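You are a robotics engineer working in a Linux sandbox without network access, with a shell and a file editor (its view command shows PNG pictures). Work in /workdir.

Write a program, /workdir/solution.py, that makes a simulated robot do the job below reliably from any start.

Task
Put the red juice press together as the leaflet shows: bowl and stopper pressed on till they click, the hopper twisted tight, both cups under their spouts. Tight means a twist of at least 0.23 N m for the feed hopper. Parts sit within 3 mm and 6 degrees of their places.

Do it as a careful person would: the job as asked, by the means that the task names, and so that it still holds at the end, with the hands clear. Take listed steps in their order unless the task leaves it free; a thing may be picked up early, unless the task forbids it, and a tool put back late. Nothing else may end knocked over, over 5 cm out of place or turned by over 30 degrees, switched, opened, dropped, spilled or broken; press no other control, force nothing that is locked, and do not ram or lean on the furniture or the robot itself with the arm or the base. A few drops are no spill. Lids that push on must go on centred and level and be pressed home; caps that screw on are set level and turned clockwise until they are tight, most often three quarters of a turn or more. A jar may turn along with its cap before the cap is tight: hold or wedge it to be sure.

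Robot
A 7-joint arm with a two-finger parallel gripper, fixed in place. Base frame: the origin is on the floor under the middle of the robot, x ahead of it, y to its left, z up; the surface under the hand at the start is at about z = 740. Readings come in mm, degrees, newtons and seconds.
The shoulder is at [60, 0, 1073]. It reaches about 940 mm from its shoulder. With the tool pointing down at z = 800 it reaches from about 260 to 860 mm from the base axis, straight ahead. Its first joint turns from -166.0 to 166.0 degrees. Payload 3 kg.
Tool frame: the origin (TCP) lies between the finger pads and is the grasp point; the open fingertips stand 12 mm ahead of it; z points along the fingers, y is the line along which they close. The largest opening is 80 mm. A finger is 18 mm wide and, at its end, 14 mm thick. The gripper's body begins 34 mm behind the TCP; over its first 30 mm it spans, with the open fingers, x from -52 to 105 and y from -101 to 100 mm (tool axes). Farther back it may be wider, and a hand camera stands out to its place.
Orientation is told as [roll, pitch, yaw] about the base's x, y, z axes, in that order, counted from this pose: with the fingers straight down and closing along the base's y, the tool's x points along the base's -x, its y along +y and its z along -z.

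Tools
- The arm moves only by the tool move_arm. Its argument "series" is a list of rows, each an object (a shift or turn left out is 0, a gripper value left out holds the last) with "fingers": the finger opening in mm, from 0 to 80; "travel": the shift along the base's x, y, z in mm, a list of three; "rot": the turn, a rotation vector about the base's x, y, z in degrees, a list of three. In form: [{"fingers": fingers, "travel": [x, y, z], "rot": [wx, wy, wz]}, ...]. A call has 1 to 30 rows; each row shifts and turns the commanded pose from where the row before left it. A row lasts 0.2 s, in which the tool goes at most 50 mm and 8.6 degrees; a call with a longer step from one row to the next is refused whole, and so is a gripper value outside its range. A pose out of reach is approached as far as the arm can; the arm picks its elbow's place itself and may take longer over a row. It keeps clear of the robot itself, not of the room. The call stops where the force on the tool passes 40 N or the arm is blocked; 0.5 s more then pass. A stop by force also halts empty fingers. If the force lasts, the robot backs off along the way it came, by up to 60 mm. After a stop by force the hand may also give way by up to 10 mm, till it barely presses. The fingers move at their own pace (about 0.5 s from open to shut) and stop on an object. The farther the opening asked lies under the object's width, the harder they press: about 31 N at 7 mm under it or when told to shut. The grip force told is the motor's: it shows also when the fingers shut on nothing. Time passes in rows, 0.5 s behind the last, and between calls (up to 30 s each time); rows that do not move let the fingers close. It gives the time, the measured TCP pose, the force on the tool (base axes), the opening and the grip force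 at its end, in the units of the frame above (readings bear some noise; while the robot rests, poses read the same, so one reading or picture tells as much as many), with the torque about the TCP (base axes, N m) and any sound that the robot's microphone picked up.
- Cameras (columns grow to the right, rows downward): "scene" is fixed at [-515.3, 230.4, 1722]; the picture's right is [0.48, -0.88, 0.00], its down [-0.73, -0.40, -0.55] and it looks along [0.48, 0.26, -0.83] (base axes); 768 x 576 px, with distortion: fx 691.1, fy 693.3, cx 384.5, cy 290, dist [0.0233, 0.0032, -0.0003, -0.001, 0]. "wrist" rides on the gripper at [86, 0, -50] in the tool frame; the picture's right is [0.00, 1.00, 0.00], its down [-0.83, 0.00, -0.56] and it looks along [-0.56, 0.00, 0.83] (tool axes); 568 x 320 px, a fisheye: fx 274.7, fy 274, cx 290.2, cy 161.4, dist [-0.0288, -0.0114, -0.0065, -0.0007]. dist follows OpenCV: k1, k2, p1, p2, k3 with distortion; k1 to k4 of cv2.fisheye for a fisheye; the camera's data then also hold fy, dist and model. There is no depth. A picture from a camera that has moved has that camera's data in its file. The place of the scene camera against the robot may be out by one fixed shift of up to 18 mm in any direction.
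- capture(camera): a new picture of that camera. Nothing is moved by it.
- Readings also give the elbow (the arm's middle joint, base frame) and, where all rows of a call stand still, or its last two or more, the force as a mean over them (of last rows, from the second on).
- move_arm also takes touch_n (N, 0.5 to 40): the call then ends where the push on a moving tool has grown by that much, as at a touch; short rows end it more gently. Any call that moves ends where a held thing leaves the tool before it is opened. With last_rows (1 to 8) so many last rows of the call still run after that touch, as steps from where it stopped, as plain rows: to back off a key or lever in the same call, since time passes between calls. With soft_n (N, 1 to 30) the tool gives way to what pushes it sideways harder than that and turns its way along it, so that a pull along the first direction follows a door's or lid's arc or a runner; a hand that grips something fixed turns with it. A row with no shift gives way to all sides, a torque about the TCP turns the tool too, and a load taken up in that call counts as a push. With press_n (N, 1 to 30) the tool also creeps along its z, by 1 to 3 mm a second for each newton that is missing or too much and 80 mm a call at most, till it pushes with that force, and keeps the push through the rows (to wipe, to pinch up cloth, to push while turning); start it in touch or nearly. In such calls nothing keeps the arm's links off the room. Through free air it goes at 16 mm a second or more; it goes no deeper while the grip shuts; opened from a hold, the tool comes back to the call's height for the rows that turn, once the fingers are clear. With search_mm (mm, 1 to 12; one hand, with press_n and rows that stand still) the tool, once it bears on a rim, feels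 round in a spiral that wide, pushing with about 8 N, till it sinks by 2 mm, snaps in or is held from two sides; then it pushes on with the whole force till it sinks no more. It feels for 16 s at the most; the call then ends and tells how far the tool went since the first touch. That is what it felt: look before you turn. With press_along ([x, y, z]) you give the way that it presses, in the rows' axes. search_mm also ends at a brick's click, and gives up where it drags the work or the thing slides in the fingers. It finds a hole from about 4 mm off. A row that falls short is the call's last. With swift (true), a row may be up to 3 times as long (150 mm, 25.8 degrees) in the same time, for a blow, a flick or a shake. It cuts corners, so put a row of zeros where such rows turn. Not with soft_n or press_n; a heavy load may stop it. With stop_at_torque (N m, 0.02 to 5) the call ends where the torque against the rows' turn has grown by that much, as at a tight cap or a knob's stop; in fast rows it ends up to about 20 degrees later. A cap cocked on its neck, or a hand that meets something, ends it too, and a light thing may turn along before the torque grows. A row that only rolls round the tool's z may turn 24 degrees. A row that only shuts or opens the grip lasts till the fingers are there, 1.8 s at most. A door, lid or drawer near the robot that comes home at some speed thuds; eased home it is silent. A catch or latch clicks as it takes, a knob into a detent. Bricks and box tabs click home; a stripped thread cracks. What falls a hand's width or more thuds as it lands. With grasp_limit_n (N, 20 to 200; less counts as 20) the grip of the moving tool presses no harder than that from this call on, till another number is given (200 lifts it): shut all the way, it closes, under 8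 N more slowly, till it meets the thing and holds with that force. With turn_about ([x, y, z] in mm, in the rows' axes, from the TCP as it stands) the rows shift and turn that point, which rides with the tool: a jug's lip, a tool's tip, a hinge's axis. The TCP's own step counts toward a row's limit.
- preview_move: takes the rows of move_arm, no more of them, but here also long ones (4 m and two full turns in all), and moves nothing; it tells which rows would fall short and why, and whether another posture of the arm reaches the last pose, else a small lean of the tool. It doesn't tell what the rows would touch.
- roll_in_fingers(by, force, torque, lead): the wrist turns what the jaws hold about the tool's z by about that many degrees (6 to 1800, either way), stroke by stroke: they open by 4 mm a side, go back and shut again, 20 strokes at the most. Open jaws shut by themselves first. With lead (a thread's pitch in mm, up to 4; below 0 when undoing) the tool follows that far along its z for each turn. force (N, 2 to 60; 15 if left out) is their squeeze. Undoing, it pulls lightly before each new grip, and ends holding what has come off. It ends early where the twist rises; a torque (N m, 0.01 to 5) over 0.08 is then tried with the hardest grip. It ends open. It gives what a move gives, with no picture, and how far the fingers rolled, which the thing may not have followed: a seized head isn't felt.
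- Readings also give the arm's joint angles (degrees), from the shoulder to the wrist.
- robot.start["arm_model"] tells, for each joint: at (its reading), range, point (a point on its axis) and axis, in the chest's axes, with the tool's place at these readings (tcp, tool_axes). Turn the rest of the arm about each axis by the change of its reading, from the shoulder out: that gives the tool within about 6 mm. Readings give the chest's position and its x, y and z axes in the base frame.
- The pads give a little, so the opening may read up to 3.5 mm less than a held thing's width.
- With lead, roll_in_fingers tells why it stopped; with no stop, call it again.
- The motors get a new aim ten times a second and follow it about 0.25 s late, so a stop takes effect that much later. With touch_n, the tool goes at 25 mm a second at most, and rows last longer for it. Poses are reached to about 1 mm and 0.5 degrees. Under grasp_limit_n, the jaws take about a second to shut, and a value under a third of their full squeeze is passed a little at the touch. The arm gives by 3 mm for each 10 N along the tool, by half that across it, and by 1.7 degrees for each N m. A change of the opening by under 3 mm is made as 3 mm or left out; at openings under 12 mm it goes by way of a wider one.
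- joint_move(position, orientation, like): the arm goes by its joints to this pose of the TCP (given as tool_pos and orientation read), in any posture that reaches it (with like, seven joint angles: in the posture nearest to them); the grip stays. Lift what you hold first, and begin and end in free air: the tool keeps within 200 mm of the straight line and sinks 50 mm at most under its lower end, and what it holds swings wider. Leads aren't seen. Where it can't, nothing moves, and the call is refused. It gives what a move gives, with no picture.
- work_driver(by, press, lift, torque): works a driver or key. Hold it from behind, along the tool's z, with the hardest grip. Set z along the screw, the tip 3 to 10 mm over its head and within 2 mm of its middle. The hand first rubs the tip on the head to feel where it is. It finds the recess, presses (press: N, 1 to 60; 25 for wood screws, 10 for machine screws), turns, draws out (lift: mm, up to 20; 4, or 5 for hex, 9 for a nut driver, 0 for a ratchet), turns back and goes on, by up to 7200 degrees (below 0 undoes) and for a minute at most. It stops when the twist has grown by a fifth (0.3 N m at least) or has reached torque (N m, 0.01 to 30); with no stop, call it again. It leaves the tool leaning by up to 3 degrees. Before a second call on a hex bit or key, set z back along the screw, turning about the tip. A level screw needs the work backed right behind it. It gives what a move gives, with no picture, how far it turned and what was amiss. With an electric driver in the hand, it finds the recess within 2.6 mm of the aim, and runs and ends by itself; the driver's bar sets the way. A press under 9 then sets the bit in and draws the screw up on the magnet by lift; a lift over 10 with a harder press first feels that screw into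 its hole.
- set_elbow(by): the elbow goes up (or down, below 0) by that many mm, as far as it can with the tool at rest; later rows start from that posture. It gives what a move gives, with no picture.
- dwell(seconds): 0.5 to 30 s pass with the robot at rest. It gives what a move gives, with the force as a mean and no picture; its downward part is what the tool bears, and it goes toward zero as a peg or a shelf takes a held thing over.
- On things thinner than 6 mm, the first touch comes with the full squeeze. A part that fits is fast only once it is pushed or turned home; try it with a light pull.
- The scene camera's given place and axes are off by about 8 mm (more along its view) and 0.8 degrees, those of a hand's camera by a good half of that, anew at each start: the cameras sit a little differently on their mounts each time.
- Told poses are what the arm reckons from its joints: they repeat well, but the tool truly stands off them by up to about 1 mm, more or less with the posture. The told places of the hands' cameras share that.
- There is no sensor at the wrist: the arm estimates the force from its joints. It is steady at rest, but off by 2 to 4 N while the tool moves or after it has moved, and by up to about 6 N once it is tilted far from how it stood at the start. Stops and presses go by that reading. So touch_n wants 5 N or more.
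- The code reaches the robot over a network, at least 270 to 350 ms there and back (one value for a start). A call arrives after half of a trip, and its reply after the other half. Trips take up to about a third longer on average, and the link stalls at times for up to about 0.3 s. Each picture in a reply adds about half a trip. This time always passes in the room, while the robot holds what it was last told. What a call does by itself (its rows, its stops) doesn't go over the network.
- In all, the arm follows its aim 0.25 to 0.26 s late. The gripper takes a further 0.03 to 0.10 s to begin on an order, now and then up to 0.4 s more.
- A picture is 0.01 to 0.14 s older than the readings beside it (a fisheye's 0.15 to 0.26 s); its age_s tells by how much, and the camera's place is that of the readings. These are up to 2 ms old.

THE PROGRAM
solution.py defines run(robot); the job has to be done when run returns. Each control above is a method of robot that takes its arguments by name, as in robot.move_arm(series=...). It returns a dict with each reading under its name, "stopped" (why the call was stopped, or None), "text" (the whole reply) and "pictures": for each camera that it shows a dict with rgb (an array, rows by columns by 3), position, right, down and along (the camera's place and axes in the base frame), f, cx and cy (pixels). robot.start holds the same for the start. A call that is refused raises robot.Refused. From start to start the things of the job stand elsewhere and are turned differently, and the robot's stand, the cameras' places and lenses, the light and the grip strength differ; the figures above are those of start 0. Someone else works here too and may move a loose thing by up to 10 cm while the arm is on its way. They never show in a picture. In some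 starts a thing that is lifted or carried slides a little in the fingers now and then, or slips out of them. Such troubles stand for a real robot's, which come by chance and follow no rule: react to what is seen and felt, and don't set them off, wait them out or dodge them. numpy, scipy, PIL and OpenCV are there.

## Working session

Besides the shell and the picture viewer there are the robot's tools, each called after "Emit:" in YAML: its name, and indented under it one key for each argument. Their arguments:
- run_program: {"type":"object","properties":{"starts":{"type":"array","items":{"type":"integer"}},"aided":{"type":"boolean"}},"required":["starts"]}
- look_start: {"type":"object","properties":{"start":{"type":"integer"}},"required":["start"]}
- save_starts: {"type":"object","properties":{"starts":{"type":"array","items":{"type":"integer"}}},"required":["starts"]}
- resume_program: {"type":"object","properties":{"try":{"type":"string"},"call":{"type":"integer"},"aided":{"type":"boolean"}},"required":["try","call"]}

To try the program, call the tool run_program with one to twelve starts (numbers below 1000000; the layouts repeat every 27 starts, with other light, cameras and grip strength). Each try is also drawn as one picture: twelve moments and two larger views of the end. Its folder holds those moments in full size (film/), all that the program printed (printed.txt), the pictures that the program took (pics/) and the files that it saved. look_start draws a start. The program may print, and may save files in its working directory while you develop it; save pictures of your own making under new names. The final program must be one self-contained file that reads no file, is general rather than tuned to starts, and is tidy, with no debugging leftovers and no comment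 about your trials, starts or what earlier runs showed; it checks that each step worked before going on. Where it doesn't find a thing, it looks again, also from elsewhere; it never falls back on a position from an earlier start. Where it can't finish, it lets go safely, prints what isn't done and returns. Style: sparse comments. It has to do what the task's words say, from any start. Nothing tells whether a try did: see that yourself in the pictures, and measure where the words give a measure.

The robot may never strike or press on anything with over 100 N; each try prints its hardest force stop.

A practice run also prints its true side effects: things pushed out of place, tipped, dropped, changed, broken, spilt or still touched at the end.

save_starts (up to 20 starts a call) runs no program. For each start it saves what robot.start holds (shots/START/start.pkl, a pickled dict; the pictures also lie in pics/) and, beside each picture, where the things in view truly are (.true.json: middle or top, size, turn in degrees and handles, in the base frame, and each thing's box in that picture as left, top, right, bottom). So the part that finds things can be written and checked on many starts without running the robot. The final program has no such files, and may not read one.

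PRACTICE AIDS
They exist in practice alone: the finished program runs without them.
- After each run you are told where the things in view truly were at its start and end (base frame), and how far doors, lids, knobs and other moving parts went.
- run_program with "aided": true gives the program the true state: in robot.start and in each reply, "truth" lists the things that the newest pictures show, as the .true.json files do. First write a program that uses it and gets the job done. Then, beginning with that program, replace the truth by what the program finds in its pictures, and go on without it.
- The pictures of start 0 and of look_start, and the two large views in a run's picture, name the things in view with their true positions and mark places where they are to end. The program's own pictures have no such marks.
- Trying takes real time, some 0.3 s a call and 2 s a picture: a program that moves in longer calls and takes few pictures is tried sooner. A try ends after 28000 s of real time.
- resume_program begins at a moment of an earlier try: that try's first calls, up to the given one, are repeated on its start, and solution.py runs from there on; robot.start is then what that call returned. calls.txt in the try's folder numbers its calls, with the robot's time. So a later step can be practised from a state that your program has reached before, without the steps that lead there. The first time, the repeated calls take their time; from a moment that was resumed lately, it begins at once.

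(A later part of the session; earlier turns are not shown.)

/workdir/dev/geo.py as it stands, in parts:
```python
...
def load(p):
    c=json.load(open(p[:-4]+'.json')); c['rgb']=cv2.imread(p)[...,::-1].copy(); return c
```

Emit:
run_program:
  starts: [27,29]
  aided: true

```text
start 27: the program ran to its end; ended at 43 s after 33 calls; force stops 0; side effects: none; picture: runs/015_start27/film.png
truly, at the start (base frame, mm): juicer motor middle [65.0, 488.0, 804.0], turned 0.0 degrees; juice cup middle [-143.0, 318.0, 784.0], turned -90.0 degrees; pulp cup middle [472.0, 318.0, 784.0], turned 161.0 degrees; wiper cage middle [-259.0, 378.0, 782.0], turned 67.0 degrees; strainer basket middle [460.0, 453.0, 785.0], turned -175.0 degrees; auger middle [308.0, 397.0, 784.0], turned 94.0 degrees; pusher middle [273.0, 516.0, 788.0], turned -91.0 degrees; juicing bowl middle [-344.0, 583.0, 789.0], turned 87.0 degrees; feed hopper middle [457.0, 620.0, 785.0], turned -53.0 degrees; spout stopper middle [-109.0, 535.0, 759.0], turned 116.0 degrees; white draining board middle [374.0, 447.0, 744.0], turned -2.0 degrees
truly, at the end (base frame, mm): juicer motor middle [65.0, 488.0, 804.0], turned 0.0 degrees; juice cup middle [-143.0, 318.0, 784.0], turned -90.0 degrees; pulp cup middle [472.0, 318.0, 784.0], turned 161.0 degrees; wiper cage middle [-259.0, 378.0, 782.0], turned 67.0 degrees; strainer basket middle [460.0, 453.0, 785.0], turned -175.0 degrees; auger middle [308.0, 397.0, 784.0], turned 94.0 degrees; pusher middle [273.0, 516.0, 788.0], turned -91.0 degrees; juicing bowl middle [-344.0, 583.0, 789.0], turned 87.0 degrees; feed hopper middle [457.0, 620.0, 785.0], turned -53.0 degrees; spout stopper middle [-109.0, 535.0, 759.0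], turned 116.0 degrees; juicer leaflet middle [-114.0, 779.0, 873.0], turned -4.0 degrees; teal draining board middle [-252.0, 472.0, 744.0], turned -4.0 degrees; white draining board middle [374.0, 447.0, 744.0], turned -2.0 degrees
motor [ 20.5 504.5 795. ] 3021 [[65.0, 488.0, 804.0]]
side-1 [ 280.7  409.9 1060.5] [ 62.  -9.  -0. 129.   0.  68.   0.] [41.] True True [46.0, -9.1, 15.3, 128.8, 2.2, 68.0, -1.8]
side-1 [ 364.2  421.  1063.4] [ 57.  -2.   0. 121. -10.  65. -60.] [49.] True True [44.8, -1.8, 12.0, 121.1, -9.3, 65.4, -60.7]
side-1 [ 224.4  485.1 1057.2] [ 70.  -4.  -0. 125.   6.  61.  65.] [45.] True True [47.5, -4.2, 21.8, 124.9, 7.9, 61.5, 63.7]
side1 [-221.8  370.7 1060.5] [127.  -9.  -0. 129.   0.  68.   0.] [33.] False False 
side1 [-305.9  368.6 1063.4] [132.  -2.  -0. 121.  10.  65.  60.] [28.] False False 
side1 [-177.8  453.6 1057.2] [119.  -4.   0. 125.  -6.  61. -65.] [41.] True True [138.9, -4.2, -19.1, 124.8, -8.3, 61.8, -63.7]
motor [-33.3 500.3 952.5] [101.   3.   0. 134.   0.  43.  96.] [19.] True True [117.7, 3.4, -17.3, 133.7, 1.3, 43.2, 95.1]
motor [ 20.6 504.5 951.9] [ 91.  10.   1. 122.   9.  64.  22.] [48.] True True [105.5, 10.8, -14.2, 121.3, 11.7, 65.1, 19.9]
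motor [ 77.1 422.1 951.7] [ 89. -13.  -2. 156.  15.  28. -50.] [14.] True True [107.1, -14.4, -21.9, 156.7, 5.5, 27.4, -44.2]
motor [ 50.8 506.8 939.1] [ 92.   4.  -0. 135.  -8.  41. -87.] [31.] True True [109.6, 4.6, -17.7, 134.8, -5.7, 40.8, -88.4]
motor [ 25.5 514.8 961.1] [  94.   -1.    0.  141.  -16.   27. -136.] [17.] True True [107.1, -0.5, -12.8, 141.0, -16.7, 27.5, -136.5]
motor [  9.3 548.  965.4] [  95.    6.    0.  129.    1.   40. -190.] [15.] True True [111.4, 6.4, -16.4, 129.1, 4.1, 39.9, -192.5]

start 29: the program ran to its end; ended at 51 s after 37 calls; force stops 0; side effects: none; picture: runs/015_start29/film.png
truly, at the start (base frame, mm): juicer motor middle [493.0, 636.0, 804.0], turned -139.0 degrees; juice cup middle [164.0, 614.0, 784.0], turned 137.0 degrees; pulp cup middle [499.0, 315.0, 784.0], turned -92.0 degrees; wiper cage middle [89.0, 819.0, 781.0], turned -61.0 degrees; strainer basket middle [716.0, 164.0, 782.0], turned -130.0 degrees; auger middle [602.0, 514.0, 776.0], turned 128.0 degrees; pusher middle [698.0, 460.0, 788.0], turned -52.0 degrees; juicing bowl middle [324.0, 808.0, 789.0], turned -44.0 degrees; feed hopper middle [791.0, 321.0, 785.0], turned -119.0 degrees; spout stopper middle [240.0, 735.0, 759.0], turned 73.0 degrees
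truly, at the end (base frame, mm): juicer motor middle [493.0, 636.0, 804.0], turned -139.0 degrees; juice cup middle [164.0, 614.0, 784.0], turned 137.0 degrees; pulp cup middle [499.0, 315.0, 784.0], turned -92.0 degrees; wiper cage middle [89.0, 819.0, 781.0], turned -61.0 degrees; strainer basket middle [716.0, 164.0, 782.0], turned -130.0 degrees; auger middle [602.0, 514.0, 776.0], turned 128.0 degrees; pusher middle [698.0, 460.0, 788.0], turned -52.0 degrees; juicing bowl middle [324.0, 808.0, 789.0], turned -44.0 degrees; feed hopper middle [791.0, 321.0, 785.0], turned -119.0 degrees; spout stopper middle [240.0, 735.0, 759.0], turned 73.0 degrees; juicer leaflet middle [558.0, 921.0, 873.0], turned -43.0 degrees; teal draining board middle [240.0, 757.0, 744.0], turned -45.0 degrees; white draining board middle [676.0, 341.0, 744.0], turned -52.0 degrees
motor [454.3 616.1 795. ] 1178 [[493.0, 636.0, 804.0]]
side-1 [ 612.   371.3 1060.5] [34. 27.  0. 81.  0. 80. -0.] [39.] True True [21.0, 27.8, 16.8, 81.0, -7.5, 80.4, 4.4]
side-1 [ 690.9  342.2 1063.4] [ 32.  36.  -1.  67.  -8.  82. -62.] [25.] True True [17.2, 37.7, 20.9, 66.2, -21.2, 83.7, -56.0]
side-1 [ 597.1  464.  1057.2] [39. 32.  1. 74.  5. 76. 64.] [32.] True True [32.7, 33.0, 9.4, 73.4, 0.3, 76.6, 66.6]
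side1 [ 165.9  656.5 1060.5] [81. 27.  0. 81.  0. 80. -0.] [39.] True True [55.8, 30.7, 33.1, 80.6, -16.0, 81.7, 8.8]
side1 [ 106.4  716.  1063.4] [83. 36.  1. 67.  8. 82. 62.] [25.] True True [67.3, 38.7, 25.5, 66.4, -6.4, 82.0, 68.8]
side1 [ 256.3  681.9 1057.2] [ 76.  32.  -1.  74.  -5.  76. -64.] [32.] True True [48.8, 38.5, 39.3, 72.4, -28.7, 80.9, -53.0]
motor [408.8 645.2 952.5] [62. 40.  0. 77.  0. 63. 94.] [21.] True True [55.0, 40.5, 9.1, 77.0, -6.7, 63.0, 97.8]
motor [454.4 616.1 951.9] [54. 57.  2. 45.  7. 94. 27.] [3.] True True [46.2, 58.4, 19.7, 45.4, -7.5, 93.3, 32.3]
motor [449.8 516.2 951.7] [ 50.  20.   2. 112.  10.  38. -43.] [28.] True True [17.2, 25.0, 36.7, 112.3, -11.9, 38.1, -28.7]
motor [479.9 599.7 939.1] [ 57.  40.  -1.  79.  -5.  61. -89.] [37.] True True [31.0, 46.4, 35.7, 77.3, -33.1, 66.2, -75.4]
motor [464.4 621.3 961.1] [  60.   34.   -2.   90.   -9.   44. -143.] [34.] True True [24.8, 43.2, 43.5, 87.3, -46.0, 53.3, -124.7]
motor [471.6 657.6 965.4] [  58.   46.    0.   67.    1.   63. -190.] [15.] True True [29.1, 57.1, 50.1, 64.4, -42.0, 70.8, -172.8]
```

```bash
cd /workdir; cat > dev/logsheet.py <<'E'
import sys,pickle,cv2,numpy as np
log,_=pickle.load(open(sys.argv[1]+'/log.pkl','rb'))
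ims=[l[1]['rgb'][::-1,::-1,::-1] for l in log if l[1]['model']=='fisheye']
while len(ims)%3: ims.append(ims[0]*0)
cv2.imwrite('dev/a.png',np.vstack([np.hstack(ims[i:i+3]) for i in range(0,len(ims),3)]))
E
python3 dev/logsheet.py runs/015_start29
```

```text
(no output)
```

View /workdir/dev/a.png

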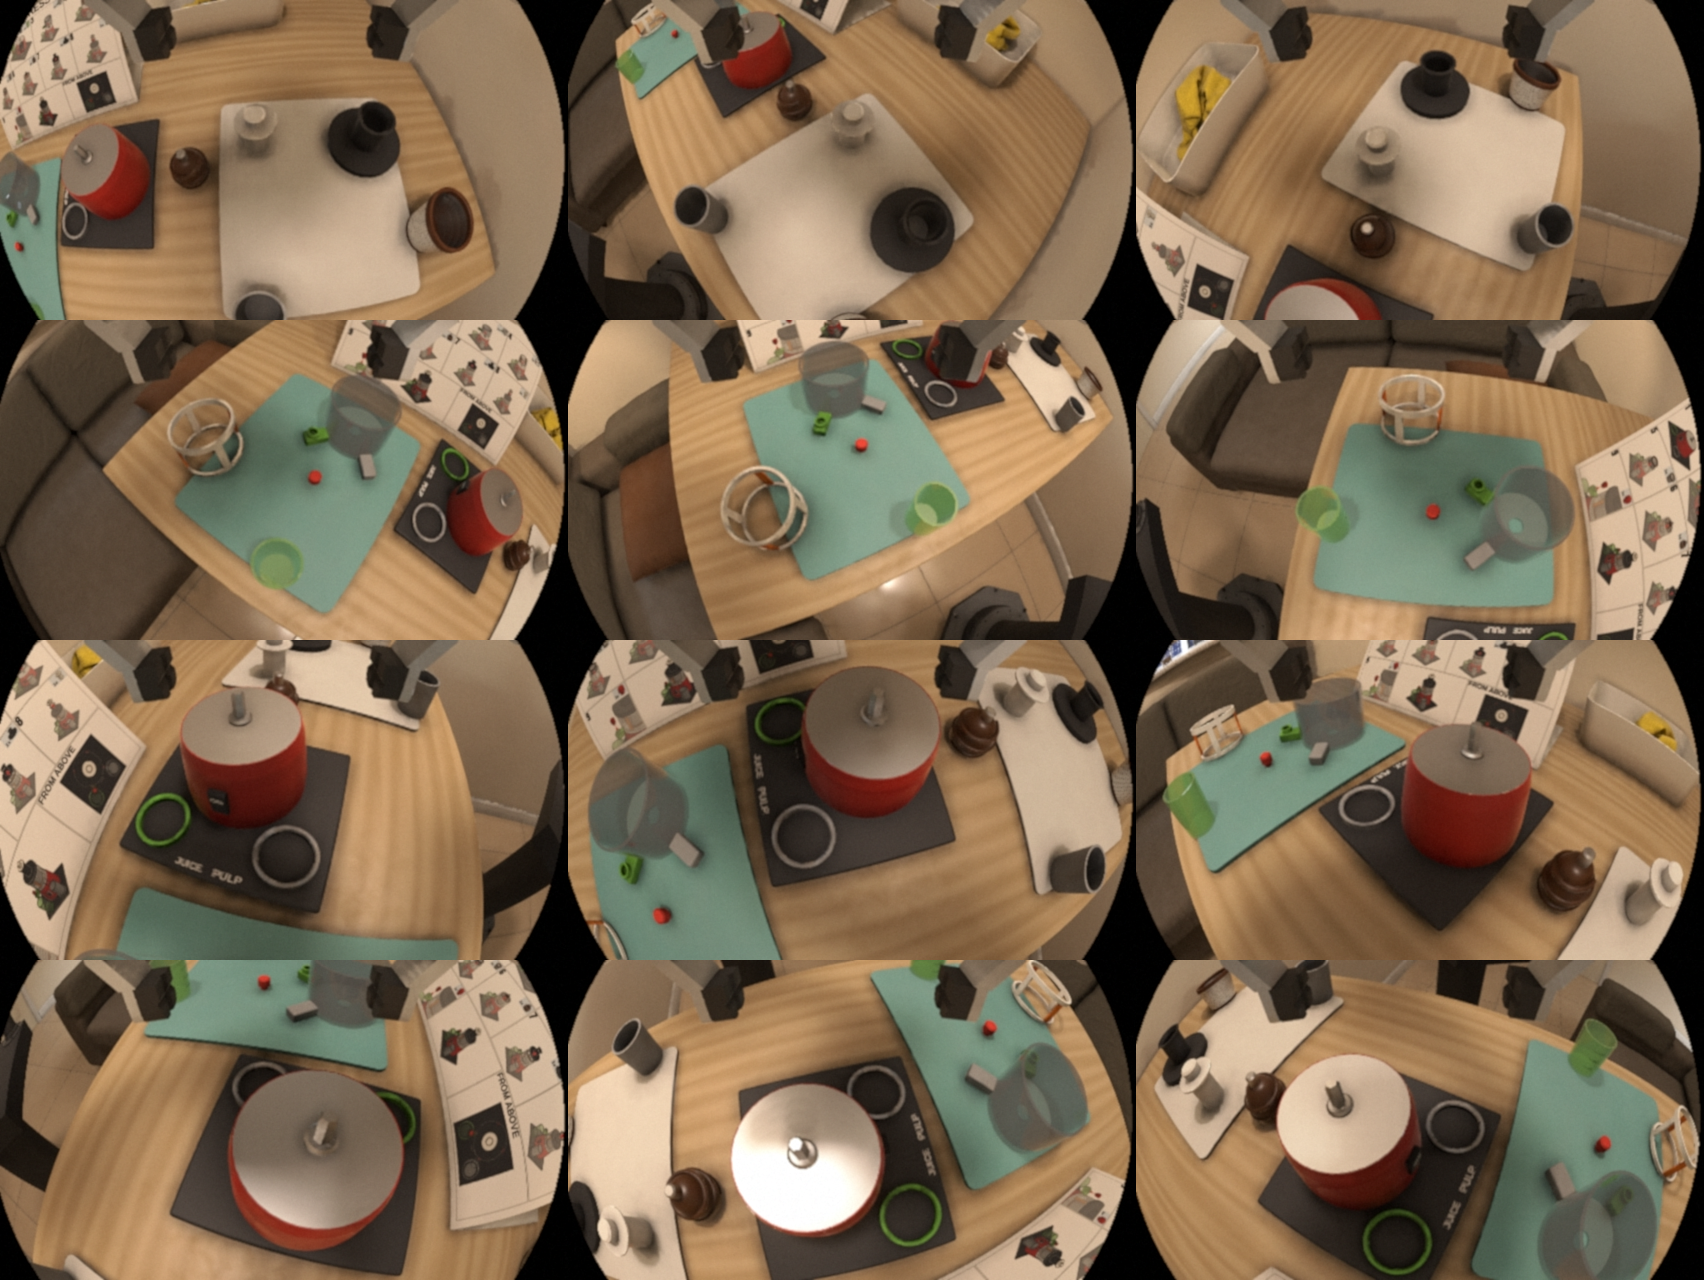

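```bash
cd /workdir; sed -i "s/^        print(tag,T\[:3,3\].*/        if not ok or not a.is_at(T): print(tag,'skipped',sp.round())/; s/^    print('motor',m,st.*/    print([(m-t['centre']).round() for t in robot.start['truth'] if 'motor' in t['name']])/" dev/collect1.py; cat src/a_geometry.py src/d_arm.py dev/collect1.py > solution.py
```

```text
(no output)
```

Emit:
run_program:
  starts: [28,30,31,32,33,34,35,37,38,42,43,44]
  aided: true

```text
start 28: the program ran to its end; ended at 48 s after 37 calls; force stops 0; side effects: none; picture: runs/016_start28/film.png
truly, at the start (base frame, mm): juicer motor middle [453.0, 462.0, 804.0], turned 135.0 degrees; juice cup middle [84.0, 489.0, 784.0], turned 140.0 degrees; pulp cup middle [442.0, 181.0, 784.0], turned -49.0 degrees; wiper cage middle [47.0, 610.0, 782.0], turned 60.0 degrees; strainer basket middle [566.0, 90.0, 785.0], turned -142.0 degrees; auger middle [534.0, 269.0, 784.0], turned 160.0 degrees; pusher middle [614.0, 352.0, 788.0], turned 162.0 degrees; juicing bowl middle [204.0, 729.0, 789.0], turned 61.0 degrees; feed hopper middle [759.0, 192.0, 784.0], turned 99.0 degrees; spout stopper middle [363.0, 592.0, 751.0], turned -51.0 degrees; white draining board middle [585.0, 193.0, 744.0], turned -49.0 degrees
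truly, at the end (base frame, mm): juicer motor middle [453.0, 462.0, 804.0], turned 135.0 degrees; juice cup middle [84.0, 489.0, 784.0], turned 140.0 degrees; pulp cup middle [442.0, 181.0, 784.0], turned -49.0 degrees; wiper cage middle [47.0, 610.0, 782.0], turned 60.0 degrees; strainer basket middle [566.0, 90.0, 785.0], turned -142.0 degrees; auger middle [534.0, 269.0, 784.0], turned 160.0 degrees; pusher middle [614.0, 352.0, 788.0], turned 162.0 degrees; juicing bowl middle [204.0, 729.0, 789.0], turned 61.0 degrees; feed hopper middle [759.0, 192.0, 784.0], turned 99.0 degrees; spout stopper middle [363.0, 592.0, 751.0], turned -51.0 degrees; juicer leaflet middle [487.0, 772.0, 873.0], turned -47.0 degrees; teal draining board middle [149.0, 633.0, 744.0], turned -42.0 degrees; white draining board middle [585.0, 193.0, 744.0], turned -49.0 degrees
[array([-63., -33.,  -9.])]

start 30: the program ran to its end; ended at 50 s after 37 calls; force stops 0; side effects: none; picture: runs/016_start30/film.png
truly, at the start (base frame, mm): juicer motor middle [406.0, 580.0, 804.0], turned -42.0 degrees; juice cup middle [67.0, 579.0, 784.0], turned -118.0 degrees; pulp cup middle [429.0, 174.0, 782.0], turned -137.0 degrees; wiper cage middle [-6.0, 772.0, 782.0], turned -62.0 degrees; strainer basket middle [631.0, 172.0, 785.0], turned 58.0 degrees; auger middle [524.0, 334.0, 784.0], turned 106.0 degrees; pusher middle [561.0, 419.0, 788.0], turned -42.0 degrees; juicing bowl middle [232.0, 794.0, 789.0], turned 63.0 degrees; feed hopper middle [673.0, 372.0, 785.0], turned -43.0 degrees; spout stopper middle [104.0, 745.0, 759.0], turned 168.0 degrees; white draining board middle [561.0, 299.0, 744.0], turned -42.0 degrees
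truly, at the end (base frame, mm): juicer motor middle [406.0, 580.0, 804.0], turned -42.0 degrees; juice cup middle [67.0, 579.0, 784.0], turned -118.0 degrees; pulp cup middle [429.0, 174.0, 782.0], turned -137.0 degrees; wiper cage middle [-6.0, 772.0, 782.0], turned -62.0 degrees; strainer basket middle [631.0, 172.0, 785.0], turned 58.0 degrees; auger middle [524.0, 334.0, 784.0], turned 106.0 degrees; pusher middle [561.0, 419.0, 788.0], turned -42.0 degrees; juicing bowl middle [232.0, 794.0, 789.0], turned 63.0 degrees; feed hopper middle [673.0, 372.0, 785.0], turned -43.0 degrees; spout stopper middle [104.0, 745.0, 759.0], turned 168.0 degrees; juicer leaflet middle [441.0, 903.0, 873.0], turned -49.0 degrees; teal draining board middle [140.0, 738.0, 744.0], turned -48.0 degrees; white draining board middle [561.0, 299.0, 744.0], turned -42.0 degrees
[array([-33.,  20.,  -9.])]

start 31: the program ran to its end; ended at 47 s after 37 calls; force stops 0; side effects: none; picture: runs/016_start31/film.png
truly, at the start (base frame, mm): juicer motor middle [534.0, -401.0, 804.0], turned -135.0 degrees; juice cup middle [571.0, -117.0, 784.0], turned 64.0 degrees; pulp cup middle [170.0, -447.0, 784.0], turned -1.0 degrees; wiper cage middle [728.0, 3.0, 782.0], turned -120.0 degrees; strainer basket middle [203.0, -554.0, 785.0], turned -138.0 degrees; auger middle [315.0, -519.0, 784.0], turned -29.0 degrees; pusher middle [444.0, -566.0, 788.0], turned 139.0 degrees; juicing bowl middle [796.0, -211.0, 789.0], turned 73.0 degrees; feed hopper middle [353.0, -743.0, 784.0], turned 128.0 degrees; spout stopper middle [687.0, -148.0, 759.0], turned 128.0 degrees
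truly, at the end (base frame, mm): juicer motor middle [534.0, -401.0, 804.0], turned -135.0 degrees; juice cup middle [571.0, -117.0, 784.0], turned 64.0 degrees; pulp cup middle [170.0, -447.0, 784.0], turned -1.0 degrees; wiper cage middle [728.0, 3.0, 782.0], turned -120.0 degrees; strainer basket middle [203.0, -554.0, 785.0], turned -138.0 degrees; auger middle [315.0, -519.0, 784.0], turned -29.0 degrees; pusher middle [444.0, -566.0, 788.0], turned 139.0 degrees; juicing bowl middle [796.0, -211.0, 789.0], turned 73.0 degrees; feed hopper middle [353.0, -743.0, 784.0], turned 128.0 degrees; spout stopper middle [687.0, -148.0, 759.0], turned 128.0 degrees; juicer leaflet middle [903.0, -454.0, 873.0], turned -142.0 degrees; teal draining board middle [739.0, -121.0, 744.0], turned -129.0 degrees; white draining board middle [292.0, -556.0, 744.0], turned -138.0 degrees
[array([22., 18., -9.])]

start 32: the program ran to its end; ended at 47 s after 37 calls; force stops 0; side effects: none; picture: runs/016_start32/film.png
truly, at the start (base frame, mm): juicer motor middle [599.0, 181.0, 804.0], turned -87.0 degrees; juice cup middle [455.0, 479.0, 784.0], turned 156.0 degrees; pulp cup middle [377.0, -17.0, 781.0], turned -140.0 degrees; wiper cage middle [513.0, 588.0, 782.0], turned -90.0 degrees; strainer basket middle [528.0, -198.0, 785.0], turned -82.0 degrees; auger middle [558.0, -51.0, 784.0], turned 104.0 degrees; pusher middle [657.0, -35.0, 788.0], turned -82.0 degrees; juicing bowl middle [654.0, 420.0, 789.0], turned 108.0 degrees; feed hopper middle [658.0, -214.0, 785.0], turned 0.0 degrees; spout stopper middle [523.0, 466.0, 759.0], turned -170.0 degrees; white draining board middle [578.0, -126.0, 744.0], turned -82.0 degrees
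truly, at the end (base frame, mm): juicer motor middle [599.0, 181.0, 804.0], turned -87.0 degrees; juice cup middle [455.0, 479.0, 784.0], turned 156.0 degrees; pulp cup middle [377.0, -17.0, 781.0], turned -140.0 degrees; wiper cage middle [513.0, 588.0, 782.0], turned -90.0 degrees; strainer basket middle [528.0, -198.0, 785.0], turned -82.0 degrees; auger middle [558.0, -51.0, 784.0], turned 104.0 degrees; pusher middle [657.0, -35.0, 788.0], turned -82.0 degrees; juicing bowl middle [654.0, 420.0, 789.0], turned 108.0 degrees; feed hopper middle [658.0, -214.0, 785.0], turned 0.0 degrees; spout stopper middle [523.0, 466.0, 759.0], turned -170.0 degrees; juicer leaflet middle [891.0, 387.0, 873.0], turned -96.0 degrees; teal draining board middle [568.0, 491.0, 744.0], turned -99.0 degrees; white draining board middle [578.0, -126.0, 744.0], turned -82.0 degrees
[array([-3., 44., -9.])]

start 33: the program ran to its end; ended at 50 s after 37 calls; force stops 0; side effects: none; picture: runs/016_start33/film.png
truly, at the start (base frame, mm): juicer motor middle [393.0, 493.0, 804.0], turned -45.0 degrees; juice cup middle [98.0, 555.0, 784.0], turned 27.0 degrees; pulp cup middle [460.0, 216.0, 784.0], turned -38.0 degrees; wiper cage middle [14.0, 720.0, 782.0], turned -1.0 degrees; strainer basket middle [648.0, 224.0, 785.0], turned -157.0 degrees; auger middle [479.0, 322.0, 784.0], turned 116.0 degrees; pusher middle [582.0, 369.0, 788.0], turned 47.0 degrees; juicing bowl middle [202.0, 795.0, 789.0], turned 103.0 degrees; feed hopper middle [811.0, 299.0, 783.0], turned -87.0 degrees; spout stopper middle [210.0, 531.0, 759.0], turned 88.0 degrees; teal draining board middle [165.0, 672.0, 744.0], turned -48.0 degrees
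truly, at the end (base frame, mm): juicer motor middle [393.0, 493.0, 804.0], turned -45.0 degrees; juice cup middle [98.0, 555.0, 784.0], turned 27.0 degrees; pulp cup middle [460.0, 216.0, 784.0], turned -38.0 degrees; wiper cage middle [14.0, 720.0, 782.0], turned -1.0 degrees; strainer basket middle [648.0, 224.0, 785.0], turned -157.0 degrees; auger middle [479.0, 322.0, 784.0], turned 116.0 degrees; pusher middle [582.0, 369.0, 788.0], turned 47.0 degrees; juicing bowl middle [202.0, 795.0, 789.0], turned 103.0 degrees; feed hopper middle [811.0, 299.0, 783.0], turned -87.0 degrees; spout stopper middle [210.0, 531.0, 759.0], turned 88.0 degrees; juicer leaflet middle [442.0, 892.0, 873.0], turned -45.0 degrees; teal draining board middle [165.0, 672.0, 744.0], turned -48.0 degrees; white draining board middle [615.0, 275.0, 744.0], turned -46.0 degrees
[array([ 8., 37., -9.])]

start 34: the program ran to its end; ended at 50 s after 37 calls; force stops 0; side effects: none; picture: runs/016_start34/film.png
truly, at the start (base frame, mm): juicer motor middle [35.0, 555.0, 804.0], turned -7.0 degrees; juice cup middle [-264.0, 353.0, 784.0], turned -86.0 degrees; pulp cup middle [371.0, 363.0, 784.0], turned -33.0 degrees; wiper cage middle [-380.0, 421.0, 782.0], turned 57.0 degrees; strainer basket middle [506.0, 457.0, 782.0], turned -2.0 degrees; auger middle [380.0, 446.0, 784.0], turned -94.0 degrees; pusher middle [253.0, 572.0, 788.0], turned -80.0 degrees; juicing bowl middle [-344.0, 628.0, 789.0], turned 19.0 degrees; feed hopper middle [473.0, 630.0, 785.0], turned 119.0 degrees; spout stopper middle [-178.0, 457.0, 759.0], turned -66.0 degrees
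truly, at the end (base frame, mm): juicer motor middle [35.0, 555.0, 804.0], turned -7.0 degrees; juice cup middle [-264.0, 353.0, 784.0], turned -86.0 degrees; pulp cup middle [371.0, 363.0, 784.0], turned -33.0 degrees; wiper cage middle [-380.0, 421.0, 782.0], turned 57.0 degrees; strainer basket middle [506.0, 457.0, 782.0], turned -2.0 degrees; auger middle [380.0, 446.0, 784.0], turned -94.0 degrees; pusher middle [253.0, 572.0, 788.0], turned -80.0 degrees; juicing bowl middle [-344.0, 628.0, 789.0], turned 19.0 degrees; feed hopper middle [473.0, 630.0, 785.0], turned 119.0 degrees; spout stopper middle [-178.0, 457.0, 759.0], turned -66.0 degrees; juicer leaflet middle [-219.0, 836.0, 873.0], turned 0.0 degrees; teal draining board middle [-275.0, 515.0, 744.0], turned 1.0 degrees; white draining board middle [345.0, 527.0, 744.0], turned -1.0 degrees
[array([  1., -13.,  -9.])]

start 35: the program ran to its end; ended at 50 s after 37 calls; force stops 0; side effects: none; picture: runs/016_start35/film.png
truly, at the start (base frame, mm): juicer motor middle [465.0, 550.0, 804.0], turned 50.0 degrees; juice cup middle [81.0, 583.0, 781.0], turned -29.0 degrees; pulp cup middle [384.0, 284.0, 780.0], turned 52.0 degrees; wiper cage middle [48.0, 764.0, 782.0], turned 159.0 degrees; strainer basket middle [672.0, 217.0, 785.0], turned -135.0 degrees; auger middle [555.0, 361.0, 784.0], turned 172.0 degrees; pusher middle [638.0, 414.0, 788.0], turned -46.0 degrees; juicing bowl middle [303.0, 779.0, 789.0], turned -156.0 degrees; feed hopper middle [763.0, 356.0, 785.0], turned 91.0 degrees; spout stopper middle [214.0, 609.0, 759.0], turned 55.0 degrees
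truly, at the end (base frame, mm): juicer motor middle [465.0, 550.0, 804.0], turned 50.0 degrees; juice cup middle [81.0, 583.0, 781.0], turned -29.0 degrees; pulp cup middle [384.0, 284.0, 780.0], turned 52.0 degrees; wiper cage middle [48.0, 764.0, 782.0], turned 159.0 degrees; strainer basket middle [672.0, 217.0, 785.0], turned -135.0 degrees; auger middle [555.0, 361.0, 784.0], turned 172.0 degrees; pusher middle [638.0, 414.0, 788.0], turned -46.0 degrees; juicing bowl middle [303.0, 779.0, 789.0], turned -156.0 degrees; feed hopper middle [763.0, 356.0, 785.0], turned 91.0 degrees; spout stopper middle [214.0, 609.0, 759.0], turned 55.0 degrees; teal draining board middle [199.0, 725.0, 744.0], turned -42.0 degrees; juicer leaflet middle [498.0, 920.0, 873.0], turned -37.0 degrees
[array([-94.,  43.,  -9.])]

start 37: the program ran to its end; ended at 50 s after 37 calls; force stops 0; side effects: none; picture: runs/016_start37/film.png
truly, at the start (base frame, mm): juicer motor middle [386.0, 537.0, 804.0], turned -42.0 degrees; juice cup middle [62.0, 579.0, 784.0], turned 179.0 degrees; pulp cup middle [344.0, 265.0, 781.0], turned 34.0 degrees; wiper cage middle [69.0, 839.0, 782.0], turned -13.0 degrees; strainer basket middle [583.0, 149.0, 785.0], turned 13.0 degrees; auger middle [497.0, 337.0, 784.0], turned -50.0 degrees; pusher middle [583.0, 440.0, 788.0], turned -130.0 degrees; juicing bowl middle [253.0, 766.0, 789.0], turned 72.0 degrees; feed hopper middle [763.0, 303.0, 782.0], turned 157.0 degrees; spout stopper middle [215.0, 572.0, 751.0], turned -156.0 degrees; teal draining board middle [139.0, 721.0, 744.0], turned -46.0 degrees
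truly, at the end (base frame, mm): juicer motor middle [386.0, 537.0, 804.0], turned -42.0 degrees; juice cup middle [62.0, 579.0, 784.0], turned 179.0 degrees; pulp cup middle [344.0, 265.0, 781.0], turned 34.0 degrees; wiper cage middle [69.0, 839.0, 782.0], turned -13.0 degrees; strainer basket middle [583.0, 149.0, 785.0], turned 13.0 degrees; auger middle [497.0, 337.0, 784.0], turned -50.0 degrees; pusher middle [583.0, 440.0, 788.0], turned -130.0 degrees; juicing bowl middle [253.0, 766.0, 789.0], turned 72.0 degrees; feed hopper middle [763.0, 303.0, 782.0], turned 157.0 degrees; spout stopper middle [215.0, 572.0, 751.0], turned -156.0 degrees; teal draining board middle [139.0, 721.0, 744.0], turned -46.0 degrees; juicer leaflet middle [478.0, 916.0, 873.0], turned -49.0 degrees; white draining board middle [560.0, 292.0, 744.0], turned -50.0 degrees
[array([-13., -14.,  -9.])]

start 38: the program ran to its end; ended at 46 s after 37 calls; force stops 0; side effects: none; picture: runs/016_start38/film.png
truly, at the start (base frame, mm): juicer motor middle [248.0, 583.0, 804.0], turned 40.0 degrees; juice cup middle [-74.0, 665.0, 784.0], turned -1.0 degrees; pulp cup middle [286.0, 262.0, 782.0], turned -101.0 degrees; wiper cage middle [-75.0, 824.0, 782.0], turned -55.0 degrees; strainer basket middle [523.0, 216.0, 785.0], turned -49.0 degrees; auger middle [359.0, 350.0, 784.0], turned 98.0 degrees; pusher middle [451.0, 500.0, 788.0], turned -101.0 degrees; juicing bowl middle [69.0, 850.0, 789.0], turned -55.0 degrees; feed hopper middle [595.0, 353.0, 785.0], turned 162.0 degrees; spout stopper middle [-16.0, 731.0, 759.0], turned 94.0 degrees; white draining board middle [460.0, 344.0, 744.0], turned -46.0 degrees
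truly, at the end (base frame, mm): juicer motor middle [248.0, 583.0, 804.0], turned 40.0 degrees; juice cup middle [-74.0, 665.0, 784.0], turned -1.0 degrees; pulp cup middle [286.0, 262.0, 782.0], turned -101.0 degrees; wiper cage middle [-75.0, 824.0, 782.0], turned -55.0 degrees; strainer basket middle [523.0, 216.0, 785.0], turned -49.0 degrees; auger middle [359.0, 350.0, 784.0], turned 98.0 degrees; pusher middle [451.0, 500.0, 788.0], turned -101.0 degrees; juicing bowl middle [69.0, 850.0, 789.0], turned -55.0 degrees; feed hopper middle [595.0, 353.0, 785.0], turned 162.0 degrees; spout stopper middle [-16.0, 731.0, 759.0], turned 94.0 degrees; juicer leaflet middle [333.0, 942.0, 873.0], turned -39.0 degrees; teal draining board middle [10.0, 797.0, 744.0], turned -55.0 degrees; white draining board middle [460.0, 344.0, 744.0], turned -46.0 degrees
[array([-16.,  21.,  -9.])]

start 42: the program ran to its end; ended at 46 s after 37 calls; force stops 0; side effects: none; picture: runs/016_start42/film.png
truly, at the start (base frame, mm): juicer motor middle [320.0, 550.0, 804.0], turned -46.0 degrees; juice cup middle [-18.0, 649.0, 784.0], turned 39.0 degrees; pulp cup middle [535.0, 461.0, 784.0], turned 44.0 degrees; wiper cage middle [-65.0, 778.0, 782.0], turned -125.0 degrees; strainer basket middle [540.0, 133.0, 782.0], turned -139.0 degrees; auger middle [477.0, 228.0, 784.0], turned -13.0 degrees; pusher middle [491.0, 398.0, 788.0], turned 39.0 degrees; juicing bowl middle [182.0, 772.0, 789.0], turned 17.0 degrees; feed hopper middle [615.0, 259.0, 785.0], turned 43.0 degrees; spout stopper middle [40.0, 612.0, 759.0], turned -28.0 degrees; white draining board middle [481.0, 304.0, 744.0], turned -45.0 degrees
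truly, at the end (base frame, mm): juicer motor middle [320.0, 550.0, 804.0], turned -46.0 degrees; juice cup middle [-18.0, 649.0, 784.0], turned 39.0 degrees; pulp cup middle [535.0, 461.0, 784.0], turned 44.0 degrees; wiper cage middle [-65.0, 778.0, 782.0], turned -125.0 degrees; strainer basket middle [540.0, 133.0, 782.0], turned -139.0 degrees; auger middle [477.0, 228.0, 784.0], turned -13.0 degrees; pusher middle [491.0, 398.0, 788.0], turned 39.0 degrees; juicing bowl middle [182.0, 772.0, 789.0], turned 17.0 degrees; feed hopper middle [615.0, 259.0, 785.0], turned 43.0 degrees; spout stopper middle [40.0, 612.0, 759.0], turned -28.0 degrees; juicer leaflet middle [364.0, 926.0, 873.0], turned -53.0 degrees; teal draining board middle [45.0, 747.0, 744.0], turned -54.0 degrees; white draining board middle [481.0, 304.0, 744.0], turned -45.0 degrees
[array([-12.,  19.,  -9.])]

start 43: the program ran to its end; ended at 50 s after 37 calls; force stops 0; side effects: none; picture: runs/016_start43/film.png
truly, at the start (base frame, mm): juicer motor middle [405.0, 442.0, 804.0], turned -46.0 degrees; juice cup middle [124.0, 428.0, 781.0], turned -79.0 degrees; pulp cup middle [405.0, 134.0, 781.0], turned -15.0 degrees; wiper cage middle [70.0, 617.0, 782.0], turned -131.0 degrees; strainer basket middle [620.0, 98.0, 785.0], turned 172.0 degrees; auger middle [493.0, 264.0, 784.0], turned -113.0 degrees; pusher middle [620.0, 313.0, 788.0], turned 88.0 degrees; juicing bowl middle [208.0, 754.0, 789.0], turned -151.0 degrees; feed hopper middle [788.0, 233.0, 783.0], turned 149.0 degrees; spout stopper middle [317.0, 618.0, 759.0], turned -149.0 degrees
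truly, at the end (base frame, mm): juicer motor middle [405.0, 442.0, 804.0], turned -46.0 degrees; juice cup middle [124.0, 428.0, 781.0], turned -79.0 degrees; pulp cup middle [405.0, 134.0, 781.0], turned -15.0 degrees; wiper cage middle [70.0, 617.0, 782.0], turned -131.0 degrees; strainer basket middle [620.0, 98.0, 785.0], turned 172.0 degrees; auger middle [493.0, 264.0, 784.0], turned -113.0 degrees; pusher middle [620.0, 313.0, 788.0], turned 88.0 degrees; juicing bowl middle [208.0, 754.0, 789.0], turned -151.0 degrees; feed hopper middle [788.0, 233.0, 783.0], turned 149.0 degrees; spout stopper middle [317.0, 618.0, 759.0], turned -149.0 degrees; juicer leaflet middle [491.0, 803.0, 873.0], turned -41.0 degrees; teal draining board middle [183.0, 634.0, 744.0], turned -45.0 degrees; white draining board middle [598.0, 205.0, 744.0], turned -45.0 degrees
[array([-12.,  22.,  -9.])]

start 44: the program ran to its end; ended at 49 s after 37 calls; force stops 0; side effects: none; picture: runs/016_start44/film.png
truly, at the start (base frame, mm): juicer motor middle [476.0, -371.0, 804.0], turned 136.0 degrees; juice cup middle [514.0, -168.0, 784.0], turned -49.0 degrees; pulp cup middle [222.0, -373.0, 781.0], turned -57.0 degrees; wiper cage middle [727.0, -10.0, 781.0], turned 174.0 degrees; strainer basket middle [151.0, -651.0, 785.0], turned -157.0 degrees; auger middle [264.0, -476.0, 784.0], turned -3.0 degrees; pusher middle [400.0, -587.0, 788.0], turned -71.0 degrees; juicing bowl middle [816.0, -209.0, 789.0], turned -122.0 degrees; feed hopper middle [330.0, -757.0, 785.0], turned 27.0 degrees; spout stopper middle [668.0, -377.0, 751.0], turned -163.0 degrees; white draining board middle [251.0, -605.0, 744.0], turned -136.0 degrees
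truly, at the end (base frame, mm): juicer motor middle [476.0, -371.0, 804.0], turned 136.0 degrees; juice cup middle [514.0, -168.0, 784.0], turned -49.0 degrees; pulp cup middle [222.0, -373.0, 781.0], turned -57.0 degrees; wiper cage middle [727.0, -10.0, 781.0], turned 174.0 degrees; strainer basket middle [151.0, -651.0, 785.0], turned -157.0 degrees; auger middle [264.0, -476.0, 784.0], turned -3.0 degrees; pusher middle [400.0, -587.0, 788.0], turned -71.0 degrees; juicing bowl middle [816.0, -209.0, 789.0], turned -122.0 degrees; feed hopper middle [330.0, -757.0, 785.0], turned 27.0 degrees; spout stopper middle [668.0, -377.0, 751.0], turned -163.0 degrees; teal draining board middle [689.0, -173.0, 744.0], turned -128.0 degrees; white draining board middle [251.0, -605.0, 744.0], turned -136.0 degrees; juicer leaflet middle [868.0, -505.0, 873.0], turned -127.0 degrees
[array([-39.,  35.,  -9.])]
```

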